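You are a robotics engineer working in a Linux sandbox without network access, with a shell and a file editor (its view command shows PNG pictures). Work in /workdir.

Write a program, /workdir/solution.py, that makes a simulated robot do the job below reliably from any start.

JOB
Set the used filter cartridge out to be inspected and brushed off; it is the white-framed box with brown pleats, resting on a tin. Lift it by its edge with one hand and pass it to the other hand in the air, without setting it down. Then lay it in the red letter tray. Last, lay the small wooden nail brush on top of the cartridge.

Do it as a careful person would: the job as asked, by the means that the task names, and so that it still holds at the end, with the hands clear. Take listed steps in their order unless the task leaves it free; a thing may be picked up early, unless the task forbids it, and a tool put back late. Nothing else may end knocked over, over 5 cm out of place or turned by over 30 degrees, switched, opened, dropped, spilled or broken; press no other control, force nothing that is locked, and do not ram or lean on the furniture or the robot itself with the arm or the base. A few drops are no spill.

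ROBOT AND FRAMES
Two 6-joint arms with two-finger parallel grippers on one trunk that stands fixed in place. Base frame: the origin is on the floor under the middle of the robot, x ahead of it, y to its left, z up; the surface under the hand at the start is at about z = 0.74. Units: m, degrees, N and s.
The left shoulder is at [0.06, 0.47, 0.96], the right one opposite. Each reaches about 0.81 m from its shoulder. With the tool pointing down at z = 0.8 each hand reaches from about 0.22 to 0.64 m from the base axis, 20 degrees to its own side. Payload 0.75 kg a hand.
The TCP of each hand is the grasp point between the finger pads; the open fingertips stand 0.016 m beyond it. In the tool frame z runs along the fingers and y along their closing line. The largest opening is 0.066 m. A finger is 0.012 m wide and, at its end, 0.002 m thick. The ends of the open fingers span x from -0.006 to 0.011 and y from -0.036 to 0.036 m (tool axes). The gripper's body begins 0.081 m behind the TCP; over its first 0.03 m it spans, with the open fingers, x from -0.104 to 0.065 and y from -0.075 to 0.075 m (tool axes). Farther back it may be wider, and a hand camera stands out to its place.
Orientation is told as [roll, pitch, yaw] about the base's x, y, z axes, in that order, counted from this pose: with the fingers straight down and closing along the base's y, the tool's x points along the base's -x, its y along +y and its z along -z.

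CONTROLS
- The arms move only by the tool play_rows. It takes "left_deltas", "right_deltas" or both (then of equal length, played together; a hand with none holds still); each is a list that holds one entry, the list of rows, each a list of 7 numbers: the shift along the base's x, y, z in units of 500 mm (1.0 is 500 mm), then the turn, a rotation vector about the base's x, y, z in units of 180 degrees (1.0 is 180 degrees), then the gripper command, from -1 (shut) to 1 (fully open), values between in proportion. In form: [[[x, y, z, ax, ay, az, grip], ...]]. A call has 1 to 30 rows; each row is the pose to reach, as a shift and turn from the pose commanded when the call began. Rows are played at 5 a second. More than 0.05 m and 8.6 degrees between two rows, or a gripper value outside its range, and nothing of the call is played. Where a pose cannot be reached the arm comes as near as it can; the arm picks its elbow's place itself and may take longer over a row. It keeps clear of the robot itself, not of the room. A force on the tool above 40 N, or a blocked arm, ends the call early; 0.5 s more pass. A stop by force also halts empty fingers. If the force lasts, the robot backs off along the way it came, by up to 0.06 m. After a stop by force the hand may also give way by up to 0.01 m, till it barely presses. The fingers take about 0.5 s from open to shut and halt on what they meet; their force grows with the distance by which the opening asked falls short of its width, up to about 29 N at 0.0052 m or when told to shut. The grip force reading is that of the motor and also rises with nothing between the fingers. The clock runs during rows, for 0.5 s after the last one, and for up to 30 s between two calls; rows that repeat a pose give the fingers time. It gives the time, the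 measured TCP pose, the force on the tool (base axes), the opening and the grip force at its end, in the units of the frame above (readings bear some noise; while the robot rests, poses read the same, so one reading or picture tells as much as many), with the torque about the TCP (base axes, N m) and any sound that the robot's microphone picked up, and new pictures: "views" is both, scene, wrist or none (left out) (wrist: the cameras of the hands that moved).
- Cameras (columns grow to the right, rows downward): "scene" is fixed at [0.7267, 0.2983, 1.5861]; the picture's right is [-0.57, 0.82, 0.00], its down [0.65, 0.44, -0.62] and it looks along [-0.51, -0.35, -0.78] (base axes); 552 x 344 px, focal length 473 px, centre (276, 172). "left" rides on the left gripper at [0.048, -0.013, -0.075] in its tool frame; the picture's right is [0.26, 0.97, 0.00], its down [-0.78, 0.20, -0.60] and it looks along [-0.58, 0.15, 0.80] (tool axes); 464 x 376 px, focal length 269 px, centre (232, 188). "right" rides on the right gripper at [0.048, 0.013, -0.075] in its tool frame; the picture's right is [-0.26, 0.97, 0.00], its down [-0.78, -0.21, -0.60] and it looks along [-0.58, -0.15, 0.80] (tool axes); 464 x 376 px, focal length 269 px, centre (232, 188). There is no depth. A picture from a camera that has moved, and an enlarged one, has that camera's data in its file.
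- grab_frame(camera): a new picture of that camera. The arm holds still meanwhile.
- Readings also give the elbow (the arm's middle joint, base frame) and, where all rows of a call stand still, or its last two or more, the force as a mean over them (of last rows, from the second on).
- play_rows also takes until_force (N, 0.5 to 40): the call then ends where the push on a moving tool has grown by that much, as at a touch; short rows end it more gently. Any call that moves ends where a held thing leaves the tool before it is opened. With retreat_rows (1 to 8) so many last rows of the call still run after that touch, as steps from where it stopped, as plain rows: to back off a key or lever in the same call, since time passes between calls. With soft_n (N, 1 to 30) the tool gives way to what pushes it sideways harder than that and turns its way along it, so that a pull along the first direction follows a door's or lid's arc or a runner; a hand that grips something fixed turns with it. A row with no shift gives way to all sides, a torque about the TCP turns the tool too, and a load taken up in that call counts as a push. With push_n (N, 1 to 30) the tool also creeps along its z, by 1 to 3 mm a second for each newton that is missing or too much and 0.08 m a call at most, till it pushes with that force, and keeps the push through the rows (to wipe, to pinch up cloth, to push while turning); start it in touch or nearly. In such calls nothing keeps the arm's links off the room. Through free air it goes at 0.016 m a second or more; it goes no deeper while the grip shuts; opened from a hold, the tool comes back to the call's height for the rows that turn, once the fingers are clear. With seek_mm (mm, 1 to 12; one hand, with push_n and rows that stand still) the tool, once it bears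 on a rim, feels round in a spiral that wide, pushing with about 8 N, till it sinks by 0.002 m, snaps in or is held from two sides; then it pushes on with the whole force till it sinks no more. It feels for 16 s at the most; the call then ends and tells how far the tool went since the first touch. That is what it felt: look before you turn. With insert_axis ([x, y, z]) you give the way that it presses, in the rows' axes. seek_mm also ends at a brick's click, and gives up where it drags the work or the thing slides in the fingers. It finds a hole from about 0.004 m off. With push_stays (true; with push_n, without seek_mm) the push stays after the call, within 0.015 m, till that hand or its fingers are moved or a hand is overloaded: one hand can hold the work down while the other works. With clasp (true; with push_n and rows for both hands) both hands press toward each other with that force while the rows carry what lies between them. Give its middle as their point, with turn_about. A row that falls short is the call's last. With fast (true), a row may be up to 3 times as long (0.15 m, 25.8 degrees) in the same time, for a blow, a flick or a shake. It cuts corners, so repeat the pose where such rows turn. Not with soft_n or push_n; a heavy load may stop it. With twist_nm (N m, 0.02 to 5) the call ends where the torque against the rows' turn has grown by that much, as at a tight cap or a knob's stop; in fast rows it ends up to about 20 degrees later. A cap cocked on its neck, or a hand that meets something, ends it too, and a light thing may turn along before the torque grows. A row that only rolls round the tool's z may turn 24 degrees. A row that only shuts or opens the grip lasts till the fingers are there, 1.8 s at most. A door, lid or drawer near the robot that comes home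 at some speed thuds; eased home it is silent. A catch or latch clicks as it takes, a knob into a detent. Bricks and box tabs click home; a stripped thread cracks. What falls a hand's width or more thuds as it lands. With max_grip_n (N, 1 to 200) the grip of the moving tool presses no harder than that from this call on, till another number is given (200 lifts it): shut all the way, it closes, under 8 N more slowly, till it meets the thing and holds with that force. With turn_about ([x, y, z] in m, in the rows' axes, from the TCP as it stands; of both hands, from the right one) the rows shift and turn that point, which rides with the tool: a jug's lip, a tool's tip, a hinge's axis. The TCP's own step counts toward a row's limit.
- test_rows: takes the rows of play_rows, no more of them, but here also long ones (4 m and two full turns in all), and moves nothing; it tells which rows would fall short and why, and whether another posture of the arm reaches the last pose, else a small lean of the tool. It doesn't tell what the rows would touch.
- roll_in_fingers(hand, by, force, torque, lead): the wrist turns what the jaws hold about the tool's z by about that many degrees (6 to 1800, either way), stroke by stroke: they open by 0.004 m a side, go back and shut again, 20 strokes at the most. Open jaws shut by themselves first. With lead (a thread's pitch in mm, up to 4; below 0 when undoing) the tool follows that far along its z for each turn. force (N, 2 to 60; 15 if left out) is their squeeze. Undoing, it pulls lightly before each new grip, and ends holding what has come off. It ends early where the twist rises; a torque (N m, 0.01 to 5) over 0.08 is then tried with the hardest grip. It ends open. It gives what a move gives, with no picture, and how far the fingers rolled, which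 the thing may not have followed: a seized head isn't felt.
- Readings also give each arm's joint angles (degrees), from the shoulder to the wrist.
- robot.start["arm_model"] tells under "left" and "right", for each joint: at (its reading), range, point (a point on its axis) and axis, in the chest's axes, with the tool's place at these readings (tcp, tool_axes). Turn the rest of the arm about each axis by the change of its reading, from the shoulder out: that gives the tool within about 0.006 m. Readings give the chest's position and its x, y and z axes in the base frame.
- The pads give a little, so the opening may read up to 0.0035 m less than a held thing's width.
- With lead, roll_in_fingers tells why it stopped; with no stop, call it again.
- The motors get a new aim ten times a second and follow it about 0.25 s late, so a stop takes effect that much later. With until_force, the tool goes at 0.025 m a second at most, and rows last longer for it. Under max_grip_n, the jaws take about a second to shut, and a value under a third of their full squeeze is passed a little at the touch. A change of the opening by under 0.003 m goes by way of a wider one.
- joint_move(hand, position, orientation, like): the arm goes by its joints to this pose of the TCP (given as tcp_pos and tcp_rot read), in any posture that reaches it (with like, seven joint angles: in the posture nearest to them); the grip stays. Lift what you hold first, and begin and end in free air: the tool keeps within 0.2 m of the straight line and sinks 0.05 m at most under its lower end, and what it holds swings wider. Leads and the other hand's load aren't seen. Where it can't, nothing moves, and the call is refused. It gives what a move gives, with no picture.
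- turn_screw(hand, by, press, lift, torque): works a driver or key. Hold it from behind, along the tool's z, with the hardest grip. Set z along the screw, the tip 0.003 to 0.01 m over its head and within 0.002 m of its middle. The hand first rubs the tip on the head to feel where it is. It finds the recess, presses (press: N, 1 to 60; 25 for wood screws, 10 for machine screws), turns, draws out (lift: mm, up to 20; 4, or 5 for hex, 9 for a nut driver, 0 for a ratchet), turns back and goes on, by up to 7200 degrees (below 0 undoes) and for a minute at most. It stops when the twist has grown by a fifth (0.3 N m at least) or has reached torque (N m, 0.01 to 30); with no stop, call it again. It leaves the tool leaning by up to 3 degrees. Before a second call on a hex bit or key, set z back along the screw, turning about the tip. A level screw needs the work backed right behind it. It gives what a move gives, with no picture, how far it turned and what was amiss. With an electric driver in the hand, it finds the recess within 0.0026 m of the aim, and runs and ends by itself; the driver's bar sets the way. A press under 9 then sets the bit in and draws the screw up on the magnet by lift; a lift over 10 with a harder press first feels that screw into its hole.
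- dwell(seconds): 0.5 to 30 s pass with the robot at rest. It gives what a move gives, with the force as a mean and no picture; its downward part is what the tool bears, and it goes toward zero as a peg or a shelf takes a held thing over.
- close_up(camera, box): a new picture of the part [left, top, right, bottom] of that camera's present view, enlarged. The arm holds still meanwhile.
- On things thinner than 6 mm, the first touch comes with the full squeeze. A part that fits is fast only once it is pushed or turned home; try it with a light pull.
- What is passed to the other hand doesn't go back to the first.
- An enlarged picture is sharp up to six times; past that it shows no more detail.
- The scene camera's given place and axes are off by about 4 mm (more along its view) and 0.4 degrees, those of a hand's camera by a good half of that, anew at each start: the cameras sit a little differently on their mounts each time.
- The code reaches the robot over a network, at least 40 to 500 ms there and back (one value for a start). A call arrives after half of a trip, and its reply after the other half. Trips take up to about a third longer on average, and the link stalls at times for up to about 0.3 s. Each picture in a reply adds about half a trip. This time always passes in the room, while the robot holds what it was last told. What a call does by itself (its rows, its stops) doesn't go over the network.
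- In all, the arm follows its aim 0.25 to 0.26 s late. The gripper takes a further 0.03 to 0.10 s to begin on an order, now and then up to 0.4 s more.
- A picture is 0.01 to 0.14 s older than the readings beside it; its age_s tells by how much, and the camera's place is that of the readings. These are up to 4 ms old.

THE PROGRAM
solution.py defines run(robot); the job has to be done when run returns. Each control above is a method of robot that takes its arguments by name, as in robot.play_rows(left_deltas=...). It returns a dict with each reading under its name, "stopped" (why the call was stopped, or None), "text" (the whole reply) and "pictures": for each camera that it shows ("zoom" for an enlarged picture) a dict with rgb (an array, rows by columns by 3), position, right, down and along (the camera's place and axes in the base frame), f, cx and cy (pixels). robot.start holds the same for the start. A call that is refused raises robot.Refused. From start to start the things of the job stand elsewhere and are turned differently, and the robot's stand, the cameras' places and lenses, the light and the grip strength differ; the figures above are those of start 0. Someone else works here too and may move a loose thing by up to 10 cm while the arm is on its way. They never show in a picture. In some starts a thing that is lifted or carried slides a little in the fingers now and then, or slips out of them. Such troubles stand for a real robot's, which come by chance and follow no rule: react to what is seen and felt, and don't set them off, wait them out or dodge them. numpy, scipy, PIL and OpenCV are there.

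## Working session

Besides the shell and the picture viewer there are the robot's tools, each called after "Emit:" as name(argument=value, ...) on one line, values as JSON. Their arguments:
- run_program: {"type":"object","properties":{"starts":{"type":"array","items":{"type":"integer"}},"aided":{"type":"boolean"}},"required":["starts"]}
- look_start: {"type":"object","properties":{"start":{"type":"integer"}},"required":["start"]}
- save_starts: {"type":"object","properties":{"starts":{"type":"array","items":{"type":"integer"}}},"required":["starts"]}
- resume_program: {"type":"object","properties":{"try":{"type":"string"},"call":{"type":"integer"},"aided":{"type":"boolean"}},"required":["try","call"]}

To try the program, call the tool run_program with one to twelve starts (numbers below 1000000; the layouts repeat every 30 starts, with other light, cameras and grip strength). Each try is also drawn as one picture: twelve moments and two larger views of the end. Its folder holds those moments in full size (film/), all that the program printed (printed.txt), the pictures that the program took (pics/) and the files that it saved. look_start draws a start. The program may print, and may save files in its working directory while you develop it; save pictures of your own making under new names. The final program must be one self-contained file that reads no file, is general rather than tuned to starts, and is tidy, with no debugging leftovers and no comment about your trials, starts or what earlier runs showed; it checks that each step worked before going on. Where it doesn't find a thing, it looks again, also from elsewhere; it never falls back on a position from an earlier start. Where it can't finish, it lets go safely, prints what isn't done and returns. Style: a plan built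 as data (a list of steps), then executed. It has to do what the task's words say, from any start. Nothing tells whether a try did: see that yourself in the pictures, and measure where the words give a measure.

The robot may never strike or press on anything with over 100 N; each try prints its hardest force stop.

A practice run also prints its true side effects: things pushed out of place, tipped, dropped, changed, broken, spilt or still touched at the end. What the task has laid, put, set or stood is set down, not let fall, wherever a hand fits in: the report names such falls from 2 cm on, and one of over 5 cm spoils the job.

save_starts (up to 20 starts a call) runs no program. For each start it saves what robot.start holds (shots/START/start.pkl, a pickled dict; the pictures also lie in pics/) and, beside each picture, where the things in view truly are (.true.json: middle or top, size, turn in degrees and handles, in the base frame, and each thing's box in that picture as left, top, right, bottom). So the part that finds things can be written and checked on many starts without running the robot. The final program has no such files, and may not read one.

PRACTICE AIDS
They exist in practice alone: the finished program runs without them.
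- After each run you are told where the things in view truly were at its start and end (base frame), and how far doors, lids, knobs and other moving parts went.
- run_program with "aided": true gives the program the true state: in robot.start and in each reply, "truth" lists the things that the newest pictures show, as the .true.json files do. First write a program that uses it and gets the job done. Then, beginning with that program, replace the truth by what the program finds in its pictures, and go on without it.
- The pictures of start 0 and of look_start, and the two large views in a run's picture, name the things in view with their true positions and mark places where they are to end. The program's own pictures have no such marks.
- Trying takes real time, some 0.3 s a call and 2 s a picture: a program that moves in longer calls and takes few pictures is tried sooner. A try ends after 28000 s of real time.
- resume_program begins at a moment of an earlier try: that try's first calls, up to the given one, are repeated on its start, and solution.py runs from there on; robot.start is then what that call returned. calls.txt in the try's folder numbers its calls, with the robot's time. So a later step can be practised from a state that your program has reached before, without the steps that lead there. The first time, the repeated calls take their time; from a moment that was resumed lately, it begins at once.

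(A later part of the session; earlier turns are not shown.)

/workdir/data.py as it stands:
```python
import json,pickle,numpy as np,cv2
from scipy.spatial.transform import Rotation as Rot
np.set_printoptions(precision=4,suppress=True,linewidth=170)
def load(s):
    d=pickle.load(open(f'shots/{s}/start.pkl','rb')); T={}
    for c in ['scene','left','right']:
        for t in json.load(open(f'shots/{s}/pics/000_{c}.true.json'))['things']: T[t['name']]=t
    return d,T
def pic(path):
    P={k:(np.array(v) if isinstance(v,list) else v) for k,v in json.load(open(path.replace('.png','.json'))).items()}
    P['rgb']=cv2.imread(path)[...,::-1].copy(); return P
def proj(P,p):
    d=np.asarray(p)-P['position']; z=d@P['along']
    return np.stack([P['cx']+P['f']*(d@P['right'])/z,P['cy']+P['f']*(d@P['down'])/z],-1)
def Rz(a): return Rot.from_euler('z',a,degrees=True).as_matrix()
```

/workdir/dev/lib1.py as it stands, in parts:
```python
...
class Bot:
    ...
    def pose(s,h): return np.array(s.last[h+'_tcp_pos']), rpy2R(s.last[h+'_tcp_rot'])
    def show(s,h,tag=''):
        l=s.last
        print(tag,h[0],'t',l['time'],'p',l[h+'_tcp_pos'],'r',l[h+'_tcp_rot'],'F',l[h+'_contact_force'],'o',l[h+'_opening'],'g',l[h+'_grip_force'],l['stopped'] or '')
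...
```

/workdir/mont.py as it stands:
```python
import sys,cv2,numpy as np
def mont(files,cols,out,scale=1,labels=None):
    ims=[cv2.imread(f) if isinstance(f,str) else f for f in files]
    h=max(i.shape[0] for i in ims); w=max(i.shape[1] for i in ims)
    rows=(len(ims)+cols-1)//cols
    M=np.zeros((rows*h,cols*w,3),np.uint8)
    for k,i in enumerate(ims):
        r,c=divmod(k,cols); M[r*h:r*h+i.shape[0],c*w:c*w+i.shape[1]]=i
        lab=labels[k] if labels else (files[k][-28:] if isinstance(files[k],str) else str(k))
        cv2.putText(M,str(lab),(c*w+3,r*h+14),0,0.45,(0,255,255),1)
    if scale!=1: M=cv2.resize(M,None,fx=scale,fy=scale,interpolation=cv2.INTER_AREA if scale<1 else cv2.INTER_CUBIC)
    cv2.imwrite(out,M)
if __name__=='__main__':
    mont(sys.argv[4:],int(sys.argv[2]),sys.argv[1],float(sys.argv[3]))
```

```bash
cd /workdir; cat > dev/see.py <<'E'
import numpy as np, cv2
from scipy.optimize import least_squares
from scipy.spatial.transform import Rotation as Rot

TABLE_Z = 0.74
CART_HALF = np.array([0.110, 0.085, 0.020])
TRAY_HALF = np.array([0.1725, 0.1275])
TRAY_HEIGHT = 0.065
UP = np.array([0.0, 0.0, 1.0])

def turn(axis, degrees):
    return Rot.from_rotvec(np.radians(degrees) * np.asarray(axis, float)).as_matrix()

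class Pose:
    def __init__(self, p, R=np.eye(3)):
        self.p, self.R = np.array(p, float), np.array(R, float)
    def __matmul__(self, other):
        return Pose(self.p + self.R @ other.p, self.R @ other.R)
    def __call__(self, points):
        return np.asarray(points, float) @ self.R.T + self.p
    def inv(self):
        return Pose(-self.R.T @ self.p, self.R.T)
    def moved(self, shift, rotvec=(0, 0, 0)):
        return Pose(self.p + shift, Rot.from_rotvec(rotvec).as_matrix() @ self.R)
    def rotvec_to(self, other):
        return Rot.from_matrix(other.R @ self.R.T).as_rotvec()
    def yaw(self):
        return np.degrees(np.arctan2(self.R[1, 0], self.R[0, 0]))
    def tilt(self):
        return np.degrees(np.arccos(np.clip(self.R[2, 2], -1, 1)))

class View:
    def __init__(self, picture):
        self.rgb = np.asarray(picture["rgb"])
        axes = np.array([picture["right"], picture["down"], picture["along"]], float).T
        self.pose = Pose(picture["position"], Rot.from_matrix(axes).as_matrix())
        self.f = picture["f"]
        self.centre = np.array([picture["cx"], picture["cy"]]) - 0.5
        self.shape = self.rgb.shape[:2]
        smooth = cv2.GaussianBlur(self.rgb.astype(np.float32) / 255, (0, 0), 0.7)
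        grey = smooth.mean(axis=2)
        bright = (grey > np.percentile(grey, 60)) & (smooth.min(axis=2) > 0.7 * smooth.max(axis=2))
        unclipped = bright & (smooth.max(axis=2) < 0.98)
        white = np.median(smooth[unclipped], axis=0) if unclipped.sum() > 500 else np.ones(3)
        self.white = float(np.percentile(grey, 95))
        self.colour = smooth * (white.mean() / white).astype(np.float32)
        self.grey = grey
        hue, self.sat, self.val = cv2.split(cv2.cvtColor(self.colour, cv2.COLOR_RGB2HSV))
        self.hue = (hue + 180) % 360 - 180

    def project(self, points):
        q = self.pose.inv()(points)
        return self.centre + self.f * q[..., :2] / np.maximum(q[..., 2:], 1e-3)

    def on_plane(self, pixels, z):
        pixels = np.asarray(pixels, float)
        rays = np.concatenate([(pixels - self.centre) / self.f, np.ones(pixels.shape[:-1] + (1,))], -1) @ self.pose.R.T
        return self.pose.p + rays * ((z - self.pose.p[2]) / rays[..., 2:])

    def sample(self, image, pixels, outside=0.0):
        pixels = np.asarray(pixels, np.float32)
        grid = pixels.reshape(-1, 1, 2) if pixels.ndim == 2 else pixels
        out = cv2.remap(image.astype(np.float32), grid, None, cv2.INTER_LINEAR, borderValue=outside)
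        return out.reshape(pixels.shape[:-1])

    def fill(self, polygon):
        mask = np.zeros(self.shape, np.uint8)
        cv2.fillConvexPoly(mask, np.round(np.clip(polygon, -5000, 5000)).astype(np.int32), 1)
        return mask > 0
E
cat > t1.py <<'E'
from data import *
exec(open('dev/see.py').read())
from mont import mont
def stats(V,c,yaw,sx,sy,z):
    pts=np.array([[-1,-1,0],[1,-1,0],[1,1,0],[-1,1,0]])*[sx,sy,0]@Rz(yaw).T+[c[0],c[1],z]
    m=V.fill(V.project(pts))
    if m.sum()<10: return ''
    q=np.percentile(np.c_[V.hue[m],V.sat[m],V.val[m]/V.white],[15,50,85],axis=0)
    return q.T.ravel()
A={k:[] for k in 'cbt'}
for s in range(0,40):
    d,T=load(s); V=View(d['pictures']['scene'])
    c=T['used filter cassette'];b=T['nail brush'];t=T['letter tray']
    for k,v in zip('cbt',[stats(V,c['centre'],c['yaw'],.06,.08,.885),stats(V,b['centre'],b['yaw'],.03,.005,.774),stats(V,t['centre'],t['yaw'],.08,.12,.744)]):
        if len(v): A[k].append(v)
np.set_printoptions(precision=2)
for k in A: print(k); print(np.percentile(A[k],[0,5,15,50,85,95,100],axis=0))
ims=[]
for f in ['004_start25/pics/009_left','004_start25/pics/010_left','004_start25/pics/020_right','003_start1/pics/021_left']:
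    V=View(pic('runs/'+f+'.png'))
    m=(V.hue>27)&(V.hue<56)&(V.sat>0.3)&(V.val<0.6*V.white)
    im=V.rgb[...,::-1].copy(); im[m]=(0,255,0); ims.append(im)
for s in [0,2,5,8,12,16,27,38]:
  for c in ['scene']:
    V=View(load(s)[0]['pictures'][c])
    m=(V.hue>27)&(V.hue<56)&(V.sat>0.3)&(V.val<0.6*V.white)
    im=V.rgb[...,::-1].copy(); im[m]=(0,255,0)
    m=(V.hue>22)&(V.hue<45)&(V.sat>0.3)&(V.val>0.6*V.white);im[m]=(255,0,255)
    m=(V.hue>-20)&(V.hue<15)&(V.sat>0.3)&(V.val>0.2*V.white);im[m]=(255,0,0)
    ims.append(im)
mont(ims,4,'v/a.png',0.7)
E
python3 t1.py
```

```text
c
[[35.73 37.19 37.87  0.35  0.37  0.39  0.12  0.2   0.24]
 [36.06 37.55 38.2   0.39  0.46  0.49  0.14  0.22  0.24]
 [36.99 38.94 39.75  0.44  0.51  0.55  0.18  0.23  0.26]
 [39.58 41.01 41.97  0.56  0.63  0.73  0.25  0.28  0.31]
 [41.25 42.11 43.2   0.67  0.73  0.83  0.31  0.34  0.36]
 [42.08 42.85 43.76  0.68  0.75  0.94  0.33  0.35  0.38]
 [42.53 43.12 43.84  0.69  0.76  0.96  0.39  0.43  0.47]]
b
[[-123.65   31.36   32.29    0.02    0.06    0.15    0.46    0.64    0.64]
 [  31.54   32.5    33.07    0.31    0.35    0.39    0.62    0.69    0.78]
 [  32.59   33.62   34.06    0.38    0.4     0.41    0.78    0.8     0.83]
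 [  34.59   35.43   36.09    0.42    0.43    0.45    0.83    0.84    0.86]
 [  36.26   37.1    37.84    0.46    0.47    0.48    0.9     0.92    0.95]
 [  36.85   37.63   40.      0.47    0.48    0.5     0.91    0.93    0.97]
 [  40.5    47.11   63.79    0.48    0.49    0.73    0.94    0.96    1.01]]
t
[[-17.43  -8.36  -3.49   0.01   0.03   0.38   0.13   0.22   0.39]
 [-13.52  -4.23  -0.68   0.16   0.3    0.52   0.59   0.7    0.74]
 [ -9.74  -2.55   1.     0.22   0.4    0.56   0.7    0.73   0.76]
 [ -0.83   1.6    3.27   0.43   0.59   0.68   0.72   0.77   0.82]
 [  2.02   3.78   5.33   0.58   0.69   0.75   0.78   0.83   0.92]
 [  3.45   4.63   8.47   0.67   0.72   0.77   0.79   0.88   0.97]
 [  4.8   37.59 134.36   0.72   0.76   0.8    0.92   0.92   1.01]]
```

View /workdir/v/a.png

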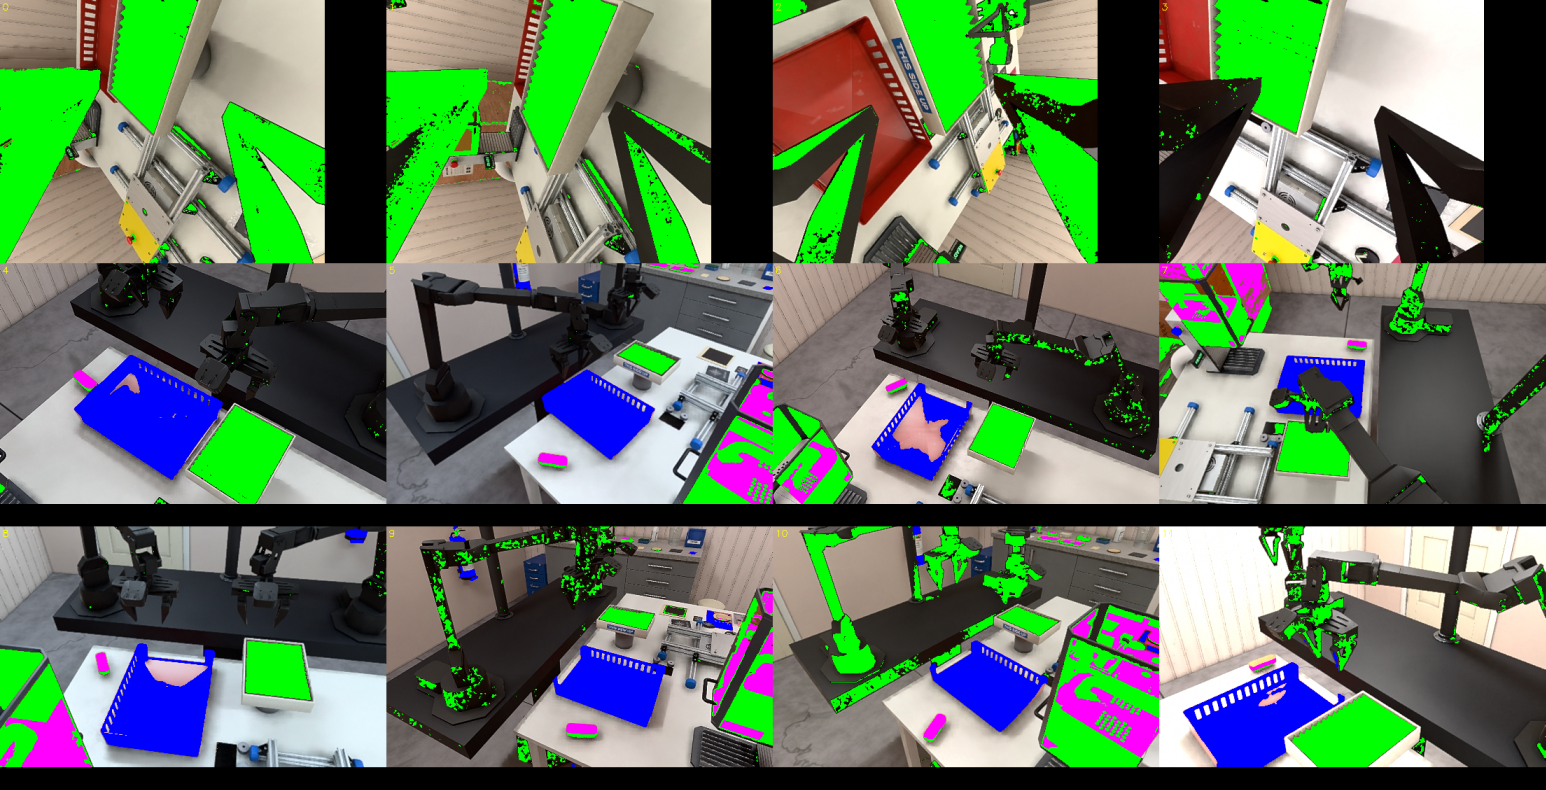

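```bash
cd /workdir; python3 - <<'E'
from data import *
from mont import mont
# finger silhouettes over many starts
for c in ['left','right']:
    A=np.array([load(s)[0]['pictures'][c]['rgb'].max(2) for s in range(40)])
    dark=(A<75).mean(0)
    im=cv2.cvtColor((dark*255).astype(np.uint8),cv2.COLOR_GRAY2BGR)
    for x in range(0,464,50): cv2.line(im,(x,0),(x,375),(0,0,255),1)
    for y in range(0,376,50): cv2.line(im,(0,y),(463,y),(0,0,255),1)
    cv2.imwrite(f'v/f_{c}.png',im)
    d=load(3)[0]; P=d['pictures'][c]
    R=Rot.from_euler('xyz',d[c+'_tcp_rot'],degrees=True).as_matrix()@np.diag([-1.,1,-1])
    for s in (3,4,5):
        d=load(s)[0]; P=d['pictures'][c]
        R=Rot.from_euler('xyz',d[c+'_tcp_rot'],degrees=True).as_matrix()@np.diag([-1.,1,-1])
        print(c,R.T@(P['position']-d[c+'_tcp_pos']),R.T@P['along'],R.T@P['right'])
mont(['v/f_left.png','v/f_right.png'],2,'v/a.png',1.3)
E
```

```text
left [ 0.0467 -0.0129 -0.0758] [-0.5763  0.1541  0.8025] [ 0.2562  0.9666 -0.0016]
left [ 0.0469 -0.0122 -0.0754] [-0.5771  0.1512  0.8026] [0.2558 0.9667 0.0018]
left [ 0.0475 -0.0119 -0.0753] [-0.5786  0.1525  0.8012] [0.2561 0.9666 0.0009]
right [ 0.0472  0.0121 -0.0753] [-0.5766 -0.1526  0.8026] [-0.2562  0.9667 -0.0004]
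right [ 0.0471  0.0127 -0.0752] [-0.5768 -0.1533  0.8023] [-0.2561  0.9667  0.0006]
right [ 0.0473  0.0133 -0.0753] [-0.577  -0.1534  0.8022] [-0.2565  0.9666  0.0003]
```

View /workdir/v/a.png

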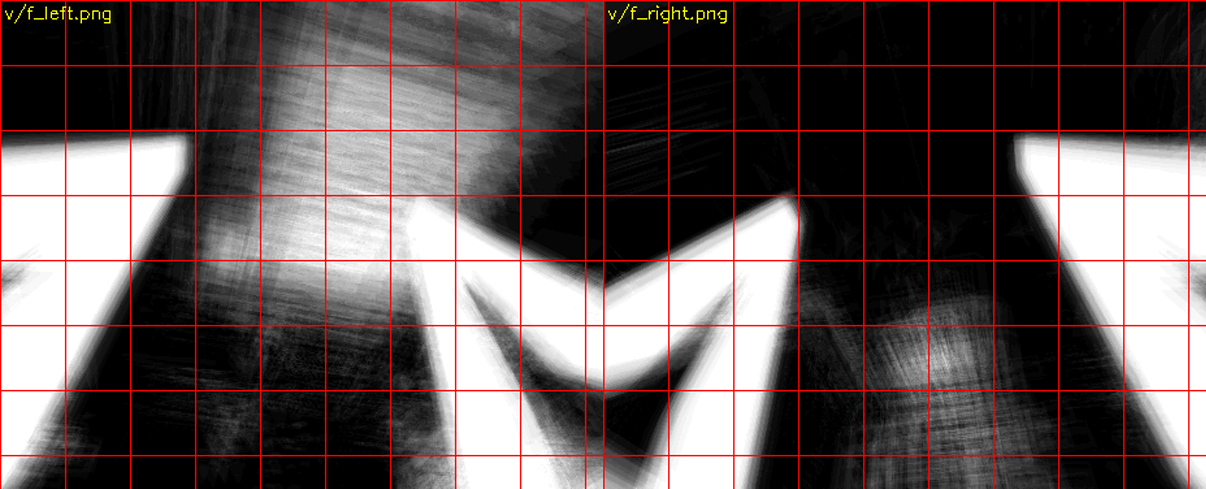

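```bash
cd /workdir; cat >> dev/see.py <<'E'

    def hide_fingers(self, side):
        for polygon in OPEN_FINGERS:
            polygon = np.array(polygon, float)
            if side == "right":
                polygon[:, 0] = self.shape[1] - 1 - polygon[:, 0]
            self.hidden |= self.fill(polygon)
        return self

OPEN_FINGERS = ([(-5, 98), (151, 95), (153, 137), (20, 380), (-5, 380)],
                [(318, 141), (470, 202), (470, 380), (336, 380), (301, 170)])

def rectangle(a, b, z):
    return np.array([[-a, -b, z], [a, -b, z], [a, b, z], [-a, b, z]])

def rounded(a, b, radius, z):
    arcs = [(sx * (a - radius) + sx * radius * np.cos(t), sy * (b - radius) + sy * radius * np.sin(t), z)
            for sx in (-1, 1) for sy in (-1, 1) for t in np.radians([0, 30, 60, 90])]
    return np.array(arcs)

def hull(points):
    points = np.asarray(points, float)
    return points[cv2.convexHull(points.astype(np.float32), returnPoints=False).ravel()]

def sides(polygon):
    """Corner, outward normal and length of each side of a convex polygon."""
    step = np.roll(polygon, -1, axis=0) - polygon
    length = np.maximum(np.linalg.norm(step, axis=1), 1e-9)
    normal = np.c_[step[:, 1], -step[:, 0]] / length[:, None]
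    normal *= np.sign(np.sum(normal * (polygon - polygon.mean(axis=0)), axis=1))[:, None]
    return step, normal, length

def outside_by(polygon, pixels):
    _, normal, _ = sides(polygon)
    return (pixels @ normal.T - np.sum(normal * polygon, axis=1)).max(axis=1)

def along_outline(polygon, spacing=2.0):
    step, normal, length = sides(polygon)
    ends = np.cumsum(length)
    at = np.arange(0, ends[-1], spacing)
    k = np.searchsorted(ends, at, side="right")
    return polygon[k] + step[k] * (1 - (ends[k] - at) / length[k])[:, None], normal[k]

def blobs(mask, least=30):
    count, labels, stats, _ = cv2.connectedComponentsWithStats(mask.astype(np.uint8), connectivity=4)
    return [labels == k for k in range(1, count) if stats[k, cv2.CC_STAT_AREA] >= least]

def opened(mask, size=3):
    return cv2.morphologyEx(mask.astype(np.uint8), cv2.MORPH_OPEN, np.ones((size, size), np.uint8)) > 0

def grown(mask, by):
    return cv2.dilate(mask.astype(np.uint8), cv2.getStructuringElement(cv2.MORPH_ELLIPSE, (2 * by + 1,) * 2)) > 0

def border(view, region, clear):
    """Points on the region's convex outline that have `clear` pixels just beyond them."""
    fine = cv2.resize(region.astype(np.uint8), None, fx=2, fy=2, interpolation=cv2.INTER_NEAREST)
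    polygon = hull((cv2.findNonZero(fine)[:, 0] - 0.5) / 2)
    points, normals = along_outline(polygon)
    seen = np.max([view.sample(clear, points + k * normals) for k in (1.5, 2.5, 3.5)], axis=0) > 0.5
    seen &= view.sample(~view.hidden, points + 3 * normals) > 0.9
    return points[seen]

def fit_outline(view, points, outline, guess, prior, shift_sd, turn_sd):
    """The pose at which outline(view, pose) runs through the points; sds weigh the prior."""
    sd = np.r_[np.broadcast_to(shift_sd, 3), np.radians(np.broadcast_to(turn_sd, 3))]
    pose_of = lambda x: prior.moved(x[:3] * sd[:3], x[3:] * sd[3:])
    x = np.r_[guess.p - prior.p, prior.rotvec_to(guess)] / sd
    for scale in (10.0, 3.0, 1.0):
        def residual(x):
            off = outside_by(outline(view, pose_of(x)), points)
            return np.r_[0.5 * np.sign(off) * scale * np.sqrt(np.log1p((off / scale) ** 2)), x]
        x = least_squares(residual, x, method="lm", diff_step=1e-4, max_nfev=150).x if False else least_squares(residual, x, max_nfev=25).x
    pose = pose_of(x)
    polygon = outline(view, pose)
    on_it = np.abs(outside_by(polygon, points)) < 2.0
    return pose, 2.0 * on_it.sum() / sides(polygon)[2].sum()

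def pleat_outline(view, pose):
    """Near walls hide the pleats up to their rim; at the far walls the ridges show."""
    x, y, _ = pose.inv()(view.pose.p)
    lines = []
    for corner, next_corner, near in zip(rectangle(1, 1, 0), np.roll(rectangle(1, 1, 0), -1, axis=0),
                                         (y < -0.082, x > 0.107, y > 0.082, x < -0.107)):
        size, z = ([0.107, 0.082, 0], 0.020) if near else ([0.105, 0.082, 0], 0.0175)
        ends = view.project(pose(np.array([corner, next_corner]) * size + z * UP))
        lines.append(np.cross(np.r_[ends[0], 1], np.r_[ends[1], 1]))
    meet = np.cross(lines, np.roll(lines, 1, axis=0))
    return meet[:, :2] / meet[:, 2:]

def pleat_mask(view):
    brown = (view.hue > 28) & (view.hue < 58) & (view.sat > 0.3) & (view.val < 0.62 * view.white)
    return brown & (view.sat * view.val > 0.05 * view.white) & ~view.hidden

def fit_cartridge(view, prior, reach, shift_sd, turn_sd):
    """The cartridge's pose near `prior` and the share of its outline that bears it out."""
    expected = pleat_outline(view, prior)
    area = (view.fill(expected) & ~view.hidden).sum()
    slack = reach * view.f / np.linalg.norm(prior.p - view.pose.p)
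    best = None, 0.0
    for blob in blobs(opened(pleat_mask(view)), max(30, 0.2 * area)):
        middle = np.argwhere(blob).mean(axis=0)[::-1]
        if outside_by(expected, middle[None])[0] > slack:
            continue
        shade = np.median(view.grey[blob])
        frame = (view.grey > 1.25 * shade + 0.04) & (view.sat < 0.33)
        halfway = (shade + np.median(view.grey[grown(blob, 4) & frame])) / 2 if (grown(blob, 4) & frame).any() else shade
        rich = (view.sat > 0.45 * np.median(view.sat[blob])) & (view.hue > 25) & (view.hue < 65)
        region = blob | (grown(blob, 4) & rich & (view.grey < halfway) & (view.grey > 0.7 * shade) & ~view.hidden)
        points = border(view, region, frame)
        if len(points) < 20:
            continue
        seen = np.argwhere(view.fill(expected) & ~view.hidden)
        guess = prior
        if len(seen):
            shift = (middle - seen.mean(axis=0)[::-1]) * np.linalg.norm(prior.p - view.pose.p) / view.f
            guess = prior.moved(view.pose.R[:, :2] @ shift)
        pose, share = fit_outline(view, points, pleat_outline, guess, prior, shift_sd, turn_sd)
        view.debug = points, pleat_outline(view, pose)
        if share > best[1]:
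            best = pose, share
    return best

def search_plane(view, score, z, half, band, area):
    """Centre and yaw of the level rectangle at height z with most score in it and least around it."""
    cell = 0.005
    xs, ys = np.arange(area[0], area[1], cell), np.arange(area[2], area[3], cell)
    grid = np.stack([*np.meshgrid(xs, ys, indexing="ij"), np.full((len(xs), len(ys)), z)], -1)
    plan = view.sample(score, view.project(grid))
    n = int((np.hypot(*half) + 1.5 * band) / cell)
    offsets = cell * np.stack(np.meshgrid(*[np.arange(-n, n + 1)] * 2, indexing="ij"), -1)
    best = -1.0, None
    for yaw in range(-90, 90, 3):
        beyond = (np.abs(offsets @ turn(UP, yaw)[:2, :2]) - half).max(axis=-1)
        inner, ring = beyond < 0, (beyond > 0.005) & (beyond < band)
        kernel = (inner / inner.sum() - ring / ring.sum()).astype(np.float32)
        match = cv2.filter2D(plan, -1, kernel, borderType=cv2.BORDER_CONSTANT)
        k = np.unravel_index(match.argmax(), match.shape)
        if match[k] > best[0]:
            best = float(match[k]), Pose(grid[k], turn(UP, yaw))
    return best

WORK_AREA = (0.1, 0.85, -0.7, 0.7)

def find_cartridge(view):
    match, pose = search_plane(view, pleat_mask(view), 0.888, CART_HALF[:2] - 0.003, 0.03, WORK_AREA)
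    if match < 0.35:
        return None, 0.0
    return fit_cartridge(view, pose.moved(-0.018 * UP), 0.02, (0.03, 0.03, 0.002), (0.3, 0.3, 10))

TRAY_POINTS = np.r_[rounded(*TRAY_HALF, 0.012, TRAY_HEIGHT), rounded(*(TRAY_HALF - 0.003), 0.012, 0.0)]

def tray_outline(view, pose):
    return hull(view.project(pose(TRAY_POINTS)))

def red_mask(view):
    return (view.hue > -20) & (view.hue < 15) & (view.sat > 0.35) & (view.val > 0.15 * view.white) & ~view.hidden

def fit_tray(view, prior, reach, shift_sd, turn_sd):
    red = red_mask(view)
    slack = reach * view.f / np.linalg.norm(prior.p - view.pose.p)
    expected = view.fill(tray_outline(view, prior))
    near = grown(expected, int(slack))
    parts = [blob for blob in blobs(red, 0.01 * expected.sum()) if (blob & near).sum() > 0.8 * blob.sum()]
    if not parts:
        return None, 0.0
    region = np.any(parts, axis=0)
    points = border(view, region, ~red)
    points = points[view.sample(grown(region, 2), points) > 0.5]
    if len(points) < 20:
        return None, 0.0
    pose, share = fit_outline(view, points, tray_outline, prior, prior, shift_sd, turn_sd)
    view.debug = points, tray_outline(view, pose)
    return pose, share

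def find_tray(view):
    match, pose = search_plane(view, red_mask(view), TABLE_Z + TRAY_HEIGHT / 2, TRAY_HALF + 0.012, 0.04, WORK_AREA)
    if match < 0.25:
        return None, 0.0
    return fit_tray(view, pose.moved(-TRAY_HEIGHT / 2 * UP), 0.05, (0.05, 0.05, 0.002), (0.3, 0.3, 15))
E
sed -i 's/^        self.grey = grey$/        self.grey = grey\n        self.hidden = np.zeros(self.shape, bool)/; s/ = least_squares(residual, x, method="lm", diff_step=1e-4, max_nfev=150).x if False else / = /' dev/see.py
cat > t2.py <<'E'
from data import *
import time
exec(open('dev/see.py').read())
from mont import mont
def wrap(a,m=180): return (a+m/2)%m-m/2
def draw(V,im,col):
    if hasattr(V,'debug'):
        p,poly=V.debug
        cv2.polylines(im,[np.round(poly*16).astype(np.int32)],True,col,1,cv2.LINE_AA,4)
        for q in p: im[int(np.clip(round(q[1]),0,im.shape[0]-1)),int(np.clip(round(q[0]),0,im.shape[1]-1))]=(0,255,255)
if __name__=='__main__':
  ims=[]
  for s in range(40):
    d,T=load(s); V=View(d['pictures']['scene']); im=V.rgb[...,::-1].copy()
    t0=time.time(); c,q=find_cartridge(V); draw(V,im,(0,255,0)); t1=time.time(); t,r=find_tray(V); draw(V,im,(255,0,0)); t2=time.time()
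    C=T['used filter cassette'];Y=T['letter tray']
    print(s,'cart',c and ((c.p-C['centre'])*1000).round(0),c and round(wrap(c.yaw()-C['yaw']-90),1),round(q,2),'tray',t and ((t.p-Y['centre']+[0,0,.032])*1000).round(0),t and round(wrap(t.yaw()-Y['yaw']-90),1),round(r,2),'%.2f %.2f'%(t1-t0,t2-t1))
    ims.append(im)
  mont([ims[i] for i in (0,1,8,24,28,32)],3,'v/a.png')
E
python3 t2.py
```

```text
0 cart [ 1. -7. -3.] -0.1 0.88 tray [  0. -10.   1.] -0.0 0.95 0.75 0.71
1 cart [ 3.  0. -4.] 0.6 0.73 tray [ 1.  4. -6.] 0.1 0.68 0.67 0.69
2 cart [-7.  4. -1.] -0.0 0.62 tray [-10.   4.  -0.] 0.3 0.95 0.61 0.69
3 cart [ 1. -0. -4.] -0.3 0.98 tray [ 1. -0. -2.] -0.5 0.68 0.61 0.69
4 cart [-0.  2. -3.] 0.5 0.59 tray [ 3. -3.  0.] 0.4 0.83 0.65 0.76
5 cart [-2.  7. -2.] -0.2 0.97 tray [-6.  8. -3.] 0.2 0.8 0.64 0.68
6 cart [-0. 13. -0.] 0.5 0.84 tray [ 2. 10.  2.] -0.2 0.84 0.59 0.67
7 cart [-8. -4. -1.] 0.1 0.96 tray [-9. -1. -1.] -0.5 0.79 0.61 0.69
8 cart [-8. -7. -1.] -0.0 0.58 tray [-8. -3. -3.] -1.0 0.71 0.65 0.67
9 cart [ 0.  0. -0.] -0.5 0.76 tray [-6.  3. -1.] 0.1 0.82 0.59 0.73
10 cart [-1.  3. -1.] -0.6 0.97 tray [-6. -0. -1.] -0.4 0.83 0.59 0.79
11 cart [-5. -3. -4.] 0.3 0.9 tray [-1. -3.  0.] 0.4 0.56 0.71 0.70
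12 cart [-1. -1. -3.] 0.3 0.75 tray [-4.  2. -1.] -0.2 0.84 0.62 0.68
13 cart [-9.  8. -2.] 0.1 0.97 tray [-12.   7.  -2.] -0.0 0.84 0.60 0.69
14 cart [ 2. -7. -4.] 0.5 0.77 tray [ 2. -5. -6.] 0.2 0.75 0.61 0.70
15 cart [-6.  8. -1.] 0.4 0.95 tray [-4.  6.  2.] 0.4 0.83 0.62 0.67
16 cart [  5. -10.  -1.] -0.1 0.74 tray [ 6.  1. -1.] -0.4 0.79 0.59 0.67
17 cart [-17.   4.  -1.] 0.5 0.89 tray [-18.   5.  -3.] 0.2 0.85 0.60 0.69
18 cart [-3.  4. -2.] 0.0 0.94 tray [-8.  5. -1.] -0.3 0.83 0.63 0.70
19 cart [  0. -16.  -1.] -0.1 0.68 tray [ 3. -7. -2.] -0.3 0.83 0.61 0.69
20 cart [-2.  7. -3.] 0.2 0.57 tray [-1.  4. -3.] -0.2 0.72 0.62 0.70
21 cart [ 2.  0. -5.] 0.2 0.72 tray [ 1.  1. -5.] 0.2 0.65 0.63 0.71
22 cart [  2. -10.  -3.] 0.0 0.82 tray [  1. -14.   1.] -0.2 0.71 0.61 0.74
23 cart [-6.  5. -1.] -0.1 0.95 tray [-9.  6. -1.] 0.3 0.81 0.61 0.70
24 cart [-4. 13. -1.] 0.6 0.85 tray [-6. 13. -1.] -0.4 0.86 0.63 0.72
25 cart [ -8. -12.  -4.] 0.6 0.88 tray [ -8. -11.  -1.] 0.4 0.84 0.67 0.69
26 cart [-7.  6. -3.] -0.1 0.61 tray [-8.  3. -3.] -0.3 0.87 0.61 0.72
27 cart [-4.  4. -1.] 1.4 0.94 tray [-4.  8. -1.] 0.3 0.69 0.67 0.71
28 cart [-6. -2. -1.] 0.0 0.77 tray [-7. -0.  0.] 1.2 0.7 0.62 0.68
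29 cart [-3. -5. -3.] 0.4 0.96 tray [ 2. -3. -1.] 0.5 0.85 0.67 0.71
30 cart [ 1.  5. -2.] -0.5 0.9 tray [-2.  8.  1.] -0.1 0.76 0.65 0.70
31 cart None None 0.0 tray [1. 6. 2.] -0.0 0.69 0.58 0.74
32 cart [ 8.  2. -4.] -0.1 0.59 tray [ 8. -2. -3.] 0.0 0.65 0.66 0.73
33 cart [ 6.  0. -5.] -0.4 0.76 tray [ 0.  0. -7.] -0.7 0.7 0.64 0.77
34 cart [-1. -1. -3.] 0.2 0.59 tray [ 2. -4. -1.] 0.1 0.82 0.66 0.71
35 cart [ 4. -3. -3.] 0.1 0.9 tray [ 1. -1. -3.] 0.1 0.82 0.67 0.72
36 cart [ 2. -6. -3.] -0.1 0.98 tray [ 3. -8.  1.] -0.1 0.79 0.62 0.71
37 cart [-3. -8. -2.] 0.2 0.91 tray [-7. -9. -2.] 0.3 0.79 0.62 0.71
38 cart [-3. 11. -4.] 0.2 0.54 tray [-10.  15.  -2.] 0.3 0.35 0.65 0.72
39 cart [-2. -8. -2.] 0.4 0.92 tray [ -4. -11.  -0.] 1.2 0.66 0.66 0.71
```

```bash
cd /workdir; cat > kin.py <<'E'
from data import *
exec(open('dev/see.py').read())
M=load(0)[0]['arm_model']; IDX=[0,1,3,4,5,6]
def fk(side,q):
    m=M[side]; T=Pose([0,0,0])
    for i,j in enumerate(IDX):
        R=turn(np.array(m['axis'][j])/np.linalg.norm(m['axis'][j]),q[i]-m['at'][j]); p=np.array(m['point'][j]); T=T@Pose(p-R@p,R)
    return Pose([0,0,.96])@T@Pose(m['tcp'],Rot.from_matrix(np.array(m['tool_axes']).T).as_matrix())
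def ik(side,T,q0):
    r=least_squares(lambda q:np.r_[fk(side,q).p-T.p,0.2*fk(side,q).rotvec_to(T)],q0,xtol=1e-6); return r.x,np.abs(r.fun).max()
def axes(side,h,d):
    h,d=np.radians([h,d]); z=np.array([np.cos(h)*np.cos(d),np.sin(h)*np.cos(d),-np.sin(d)]); up=np.array([np.cos(h)*np.sin(d),np.sin(h)*np.sin(d),np.cos(d)])
    y=up if side=='right' else -up
    return np.c_[np.cross(y,z),y,z]
def trace(side,poses):
    q=np.array(M[side]['at'])[IDX]; A=fk(side,q)
    for name,B in poses:
        qs=[]
        for t in np.linspace(0,1,9)[1:]:
            q,e=ik(side,A.moved((B.p-A.p)*t,A.rotvec_to(B)*t),q); qs.append(q)
        print(side,name,B.p.round(2),q.round(0),'min|q6| %.0f'%np.abs(np.array(qs)[:,4]).min(),'err' if e>1e-3 else ''); A=B
def look(side,c,h,d,dist):
    R=axes(side,h,d); s=1 if side=='left' else -1
    return Pose(np.array(c)-dist*R@[-.577,.153*s,.802]-R@[.047,-.013*s,-.075],R)
def grasp(side,c,h,off): R=axes(side,h,0); return Pose(np.array(c)-off*R[:,2],R)
if __name__=='__main__':
  for c in ([.37,.1,.87],[.37,.2,.87],[.52,.3,.87]):
    trace('left',[('look',look('left',c,-90,40,.27)),('pre',grasp('left',c,-90,.13)),('grasp',grasp('left',c,-90,.06)),('ho',grasp('left',[.38,0,.94],-90,.06)),('ho2',grasp('left',[.36,0,.94],-135,.06)),('back',grasp('left',[.36,0,.94],-135,.14)),('watch',look('left',[.41,-.15,.8],-90,45,.38))])
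  for H,h,off in (([.38,0,.94],90,.06),([.36,0,.94],135,.085)):
    trace('right',[('look',look('right',H,h,40,.27)),('pre',grasp('right',H,h,off+.07)),('grasp',grasp('right',H,h,off)),('tilt',Pose([.41,-.17,.87],axes('right',90,33))),('rel',Pose([.41,-.19,.80],axes('right',90,50))),('rel',Pose([.48,-.0,.80],axes('right',97,50)))])
E
python3 kin.py
cat > rel.py <<'E'
import numpy as np
PROF=np.array([(0,.002),(.049,.025),(.065,.027),(.097,.027),(.097,.042),(.127,.042)])
def tipmin(theta,room,wall=.061):
    t=np.radians(theta); b=np.interp(np.linspace(0,5,201),range(6),PROF[:,0]); o=np.interp(np.linspace(0,5,201),range(6),PROF[:,1])
    h=b*np.cos(t)+o*np.sin(t); v=b*np.sin(t)-o*np.cos(t)
    return max(np.where(h>room,wall-v,-v)[h<room+.012].max(),0)
for th in (30,35,40,45,50,55,60): print(th,[round(tipmin(th,r),3) for r in (.05,.06,.07,.08,.09,.1,.11,.12)])
E
python3 rel.py
```

```text
left look [0.26 0.19 0.98] [ 32. -15. 136.  62.  47.  -8.] min|q6| 47 
left pre [0.37 0.23 0.87] [  7.  38. 126.  97.  88. -75.] min|q6| 50 
left grasp [0.37 0.16 0.87] [ 20.  39. 123. 109.  84. -73.] min|q6| 84 
left ho [0.38 0.06 0.94] [ 33.  32. 113. 118.  71. -59.] min|q6| 71 
left ho2 [0.4  0.04 0.94] [ 31.  59.  55.  84. 103. -25.] min|q6| 74 
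left back [0.46 0.1  0.94] [ 23.  67.  40.  84. 111. -18.] min|q6| 104 
left watch [ 0.24 -0.02  0.99] [ 63.  10. 101.  37.  32.  38.] min|q6| 32 
left look [0.26 0.29 0.98] [  8. -22. 142.  56.  66. -20.] min|q6| 59 
left pre [0.37 0.33 0.87] [-11.  38. 126.  79.  93. -74.] min|q6| 68 
left grasp [0.37 0.26 0.87] [  2.  38. 127.  92.  90. -75.] min|q6| 90 
left ho [0.38 0.06 0.94] [ 33.  32. 113. 118.  71. -59.] min|q6| 71 
left ho2 [0.4  0.04 0.94] [ 31.  59.  55.  84. 103. -25.] min|q6| 74 
left back [0.46 0.1  0.94] [ 23.  67.  40.  84. 111. -18.] min|q6| 104 
left watch [ 0.24 -0.02  0.99] [ 63.  10. 101.  37.  32.  38.] min|q6| 32 
left look [0.41 0.39 0.98] [-12.   7. 111.  49.  81. -29.] min|q6| 69 
left pre [0.52 0.43 0.87] [-19.  54.  82.  76. 103. -48.] min|q6| 82 
left grasp [0.52 0.36 0.87] [-11.  52.  87.  82.  97. -50.] min|q6| 97 
left ho [0.38 0.06 0.94] [ 33.  32. 113. 118.  71. -59.] min|q6| 71 
left ho2 [0.4  0.04 0.94] [ 31.  59.  55.  84. 103. -25.] min|q6| 74 
left back [0.46 0.1  0.94] [ 23.  67.  40.  84. 111. -18.] min|q6| 104 
left watch [ 0.24 -0.02  0.99] [ 63.  10. 101.  37.  32.  38.] min|q6| 32 
right look [ 0.27 -0.09  1.05] [ 47.  -7. 113.  49.  44.  20.] min|q6| 44 
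right pre [ 0.38 -0.13  0.94] [ 24.  28. 121. 110.  78. -61.] min|q6| 43 
right grasp [ 0.38 -0.06  0.94] [ 33.  32. 113. 118.  71. -59.] min|q6| 71 
right tilt [ 0.41 -0.17  0.87] [ 21.  25. 115.  81.  53. -40.] min|q6| 53 
right rel [ 0.41 -0.19  0.8 ] [ 23.  30. 113.  66.  40. -30.] min|q6| 40 
right rel [ 0.48 -0.    0.8 ] [38. 56. 59. 45. 52.  7.] min|q6| 40 
right look [ 0.35 -0.14  1.05] [ 29.  19.  79.  48.  97. -16.] min|q6| 87 
right pre [ 0.47 -0.11  0.94] [ 22.  69.  35.  84. 113. -15.] min|q6| 98 
right grasp [ 0.42 -0.06  0.94] [ 28.  61.  51.  83. 106. -23.] min|q6| 106 
right tilt [ 0.41 -0.17  0.87] [ 21.  25. 115.  81.  53. -40.] min|q6| 53 
right rel [ 0.41 -0.19  0.8 ] [ 23.  30. 113.  66.  40. -30.] min|q6| 40 
right rel [ 0.48 -0.    0.8 ] [38. 56. 59. 45. 52.  7.] min|q6| 40 
30 [np.float64(0.058), np.float64(0.056), np.float64(0.051), np.float64(0.046), np.float64(0.043), np.float64(0.049), np.float64(0.046), np.float64(0.04)]
35 [np.float64(0.054), np.float64(0.05), np.float64(0.045), np.float64(0.038), np.float64(0.037), np.float64(0.04), np.float64(0.035), np.float64(0.028)]
40 [np.float64(0.049), np.float64(0.044), np.float64(0.037), np.float64(0.029), np.float64(0.031), np.float64(0.031), np.float64(0.023), np.float64(0.015)]
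45 [np.float64(0.044), np.float64(0.038), np.float64(0.029), np.float64(0.019), np.float64(0.022), np.float64(0.02), np.float64(0.01), np.float64(0.001)]
50 [np.float64(0.04), np.float64(0.031), np.float64(0.019), np.float64(0.012), np.float64(0.014), np.float64(0.007), np.float64(0.001), np.float64(0.001)]
55 [np.float64(0.033), np.float64(0.022), np.float64(0.008), np.float64(0.006), np.float64(0.006), np.float64(0.001), np.float64(0.001), np.float64(0.001)]
60 [np.float64(0.026), np.float64(0.011), np.float64(0.001), np.float64(0.001), np.float64(0.001), np.float64(0.001), np.float64(0.001), np.float64(0.001)]
```

```bash
cd /workdir; cat > dev/arm.py <<'E'

class Failed(Exception):
    """A step could not be done."""

def tool_axes(side, heading, dip):
    """Jaws one above the other, pointing along heading and dip degrees below level, camera side up."""
    R = turn(UP, heading) @ turn((0, 1, 0), dip)
    z, y = R[:, 0], R[:, 2] if side == "right" else -R[:, 2]
    return np.c_[np.cross(y, z), y, z]

def down_axes(yaw):
    return turn(UP, yaw) @ np.diag([-1.0, 1.0, -1.0])

class Arm:
    def __init__(self, cell, side):
        self.cell, self.side = cell, side
        self.aim, self.grip = self.tcp, 1.0
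        self.mount = self.tcp.inv() @ View(cell.state["pictures"][side]).pose

    @property
    def tcp(self):
        state = self.cell.state
        R = Rot.from_euler("xyz", state[self.side + "_tcp_rot"], degrees=True).as_matrix()
        return Pose(state[self.side + "_tcp_pos"], R @ down_axes(0))

    @property
    def opening(self):
        return self.cell.state[self.side + "_opening"]

    def play(self, poses, grip=None, step=0.035, turn_step=7.0, rest=1):
        """Command a path through the poses, with the grip changing evenly along it."""
        path, last = [], self.aim
        for pose in poses:
            shift, rotvec = pose.p - last.p, last.rotvec_to(pose)
            n = int(np.ceil(max(1, np.linalg.norm(shift) / step, np.degrees(np.linalg.norm(rotvec)) / turn_step)))
            path += [last.moved(shift * k / n, rotvec * k / n) for k in range(1, n + 1)]
            last = pose
        grips = np.linspace(self.grip, self.grip if grip is None else grip, len(path) + 1)[1:]
        todo = list(zip(path, grips)) + [(last, grips[-1])] * rest
        while todo:
            batch, todo = todo[:30], todo[30:]
            rows = [[*((pose.p - self.aim.p) / 0.5), *(self.aim.rotvec_to(pose) / np.pi), g] for pose, g in batch]
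            reply = self.cell.call("play_rows", **{self.side + "_deltas": [np.array(rows).tolist()]})
            self.aim, self.grip = batch[-1]
            if reply["stopped"]:
                self.aim = self.tcp
                return False
        return True

    def allowing_for_sag(self, pose):
        tcp = self.tcp
        return pose.moved(self.aim.p - tcp.p, tcp.rotvec_to(self.aim))

    def steer(self, *poses, **how):
        """Like play, but so that the readings, not the commands, follow the poses."""
        return self.play([self.allowing_for_sag(pose) for pose in poses], **how)

    def reach(self, pose, **how):
        """Arrive exactly: stop a little short, see how the soft joints trail, then go on the same way."""
        tcp = self.tcp
        short = min(0.35, 0.02 / max(np.linalg.norm(pose.p - tcp.p), 1e-6))
        self.steer(pose.moved((tcp.p - pose.p) * short, pose.rotvec_to(tcp) * short), **how)
        return self.steer(pose, **{**how, "step": min(0.01, how.get("step", 1))})

    def set_grip(self, grip, rows=1, rest=3):
        return self.play([self.aim] * rows, grip=grip, rest=rest)

    def looking_at(self, point, axes, distance):
        return Pose(point - axes @ self.mount([0, 0, distance]), axes)

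    def view(self):
        return self.cell.view(self.side).hide_fingers(self.side)

class Cell:
    def __init__(self, robot):
        self.robot, self.state = robot, robot.start
        self.left, self.right = Arm(self, "left"), Arm(self, "right")

    def call(self, name, **arguments):
        self.state = getattr(self.robot, name)(**arguments)
        return self.state

    def view(self, camera):
        return View(self.robot.grab_frame(camera=camera)["pictures"][camera])
E
cat > dev/e3.py <<'E'
import pickle
np.set_printoptions(precision=4,suppress=True,linewidth=170)
LOG=[]
def run(robot):
    cell=Cell(robot); L,R=cell.left,cell.right
    known={}
    def note(d):
        for t in d.get('truth',[]): known[t['name']]=t
    note(robot.start)
    def snap(tag,cam):
        d=robot.grab_frame(camera=cam); note(d)
        LOG.append(dict(tag=tag,cam=cam,pic=d['pictures'][cam],truth=dict(known),state={k:v for k,v in cell.state.items() if k not in('pictures','arm_model')}))
        t=known['used filter cassette']; a=R if cam!='left' else L
        print(tag,a.side[0],a.tcp.p,cell.state[a.side+'_tcp_rot'],a.opening,cell.state[a.side+'_contact_force'],'| cart',t['centre'],t['yaw'],t['tilt'],t['foot_top_z'],cell.state['stopped'] or '')
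    def cart(): return np.array(known['used filter cassette']['centre'])
    def grasp(side,c,h,off): A=tool_axes(side,h,0); return Pose(c-off*A[:,2],A)
    c=cart(); tray=known['letter tray']
    ty=tray['yaw']+90
    h=(ty-30)%90+30; long_lane=abs((h-ty+90)%180-90)<45
    Ld,W=(0.22,0.1675) if long_lane else (0.17,0.1225)
    R.play([R.looking_at(np.array([0.38,-0.28,0.76]),down_axes(0),0.42)]); snap('Rsurvey','right')
    L.play([L.looking_at(c,tool_axes('left',-90,40),0.27)]); snap('Llook','left')
    L.play([grasp('left',c+[-0.03,0,0.05],-90,0.15)]); snap('Lhigh','left')
    L.reach(grasp('left',c,-90,0.13)); snap('Lpre','left')
    L.reach(grasp('left',c,-90,0.063),step=0.015); snap('Lin','left')
    L.set_grip(-1); snap('Lshut','left')
    L.steer(L.tcp.moved([0,0,0.06]),step=0.015)
    H=np.array([0.34,0,0.97]) if long_lane else np.array([0.38,0,0.95]); hl,hr=(-135,135) if long_lane else (-90,90)
    L.steer(grasp('left',H,hl,0.063),step=0.025); snap('Lheld','left'); snap('held','scene'); c=cart()
    R.play([R.looking_at(c,tool_axes('right',hr,40),0.27)]); snap('Rlook','right'); c=cart()
    R.play([grasp('right',c+[0,0,0.05],hr,Ld/2+0.065)]); snap('Rhigh','right')
    R.reach(grasp('right',c,hr,Ld/2+0.045)); snap('Rpre','right'); c=cart()
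    R.reach(grasp('right',c,hr,Ld/2-0.022),step=0.015); snap('Rin','right')
    R.set_grip(-1); snap('Rshut','right')
    L.set_grip(1); L.steer(L.tcp@Pose([0,0,-0.08]),step=0.02); snap('Rheld','right')
    L.play([Pose([0.33,0.25,1.05],tool_axes('left',-90,45))])
    lane=Pose([*tray['centre'][:2],0.744],turn(UP,h))
    def at(height,phi,s,gap,opening,lift=0):
        a=np.degrees(np.arcsin(height/Ld)); A=tool_axes('right',h,a+phi)
        N=lane([W-gap-Ld*np.cos(np.radians(a)),0,height+lift])
        return Pose(N+(s-0.016)*A[:,2]+opening/2*A[:,1],A)
    R.steer(at(0.093,0,0.038,0.032,0.04,0.08),step=0.025)
    R.steer(at(0.093,0,0.038,0.032,0.04,0.035),step=0.015); snap('hover','right')
    L.play([L.looking_at(lane([0,0,0.05]),tool_axes('left',-90,45),0.38)]); snap('watch','left'); snap('hover','scene')
    R.reach(at(0.093,0,0.038,0.032,0.04),step=0.01); snap('touch','left')
    R.set_grip(1,rows=5,rest=1); snap('open','left')
    for k,w in enumerate([(0.061,21,0.024,0.032),(0.045,29,0.024,0.016),(0.031,39,0.011,0.016),(0.022,48,-0.008,0.016)]):
        R.steer(at(*w,0.066),step=0.008,turn_step=3); snap('w%d'%k,'left'); snap('w%d'%k,'scene')
    R.steer(R.tcp.moved([0,0,0.03])@Pose([0,0,-0.02]),R.tcp.moved([0,0,0.12])@Pose([0,0,-0.04]),step=0.02); snap('out','left')
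    L.play([Pose([0.33,0.3,1.05],tool_axes('left',-90,45))])
    b=known['nail brush']; bp=np.array(b['centre']); by=(b['yaw']+90)%180-90
    R.play([Pose(bp+[0,0,0.2],down_axes(by))]); snap('Bhigh','right')
    R.play([Pose(bp+[0,0,0.09],down_axes(by))]); snap('Blook','right')
    R.reach(Pose(bp+[0,0,0.012],down_axes(by)),step=0.015); snap('Bin','right')
    R.set_grip(-1); snap('Bshut','right')
    R.steer(Pose(bp+[0,0,0.11],down_axes(by)),step=0.02); snap('Bup','right'); snap('Bup','scene'); c=cart()
    R.steer(Pose(c+[0,0,0.12],down_axes(0)),step=0.03); snap('Bover','right')
    R.reach(Pose(c+[0,0,0.049],down_axes(0)),step=0.01); snap('Bdown','right')
    R.set_grip(1); R.steer(Pose(c+[0,0,0.2],down_axes(0))); snap('Bdone','right')
    R.play([R.looking_at(c,down_axes(0),0.33)]); snap('final','right'); snap('final','scene')
    pickle.dump(LOG,open('log.pkl','wb'))
E
cat dev/see.py dev/arm.py dev/e3.py > solution.py
```

```text
(no output)
```

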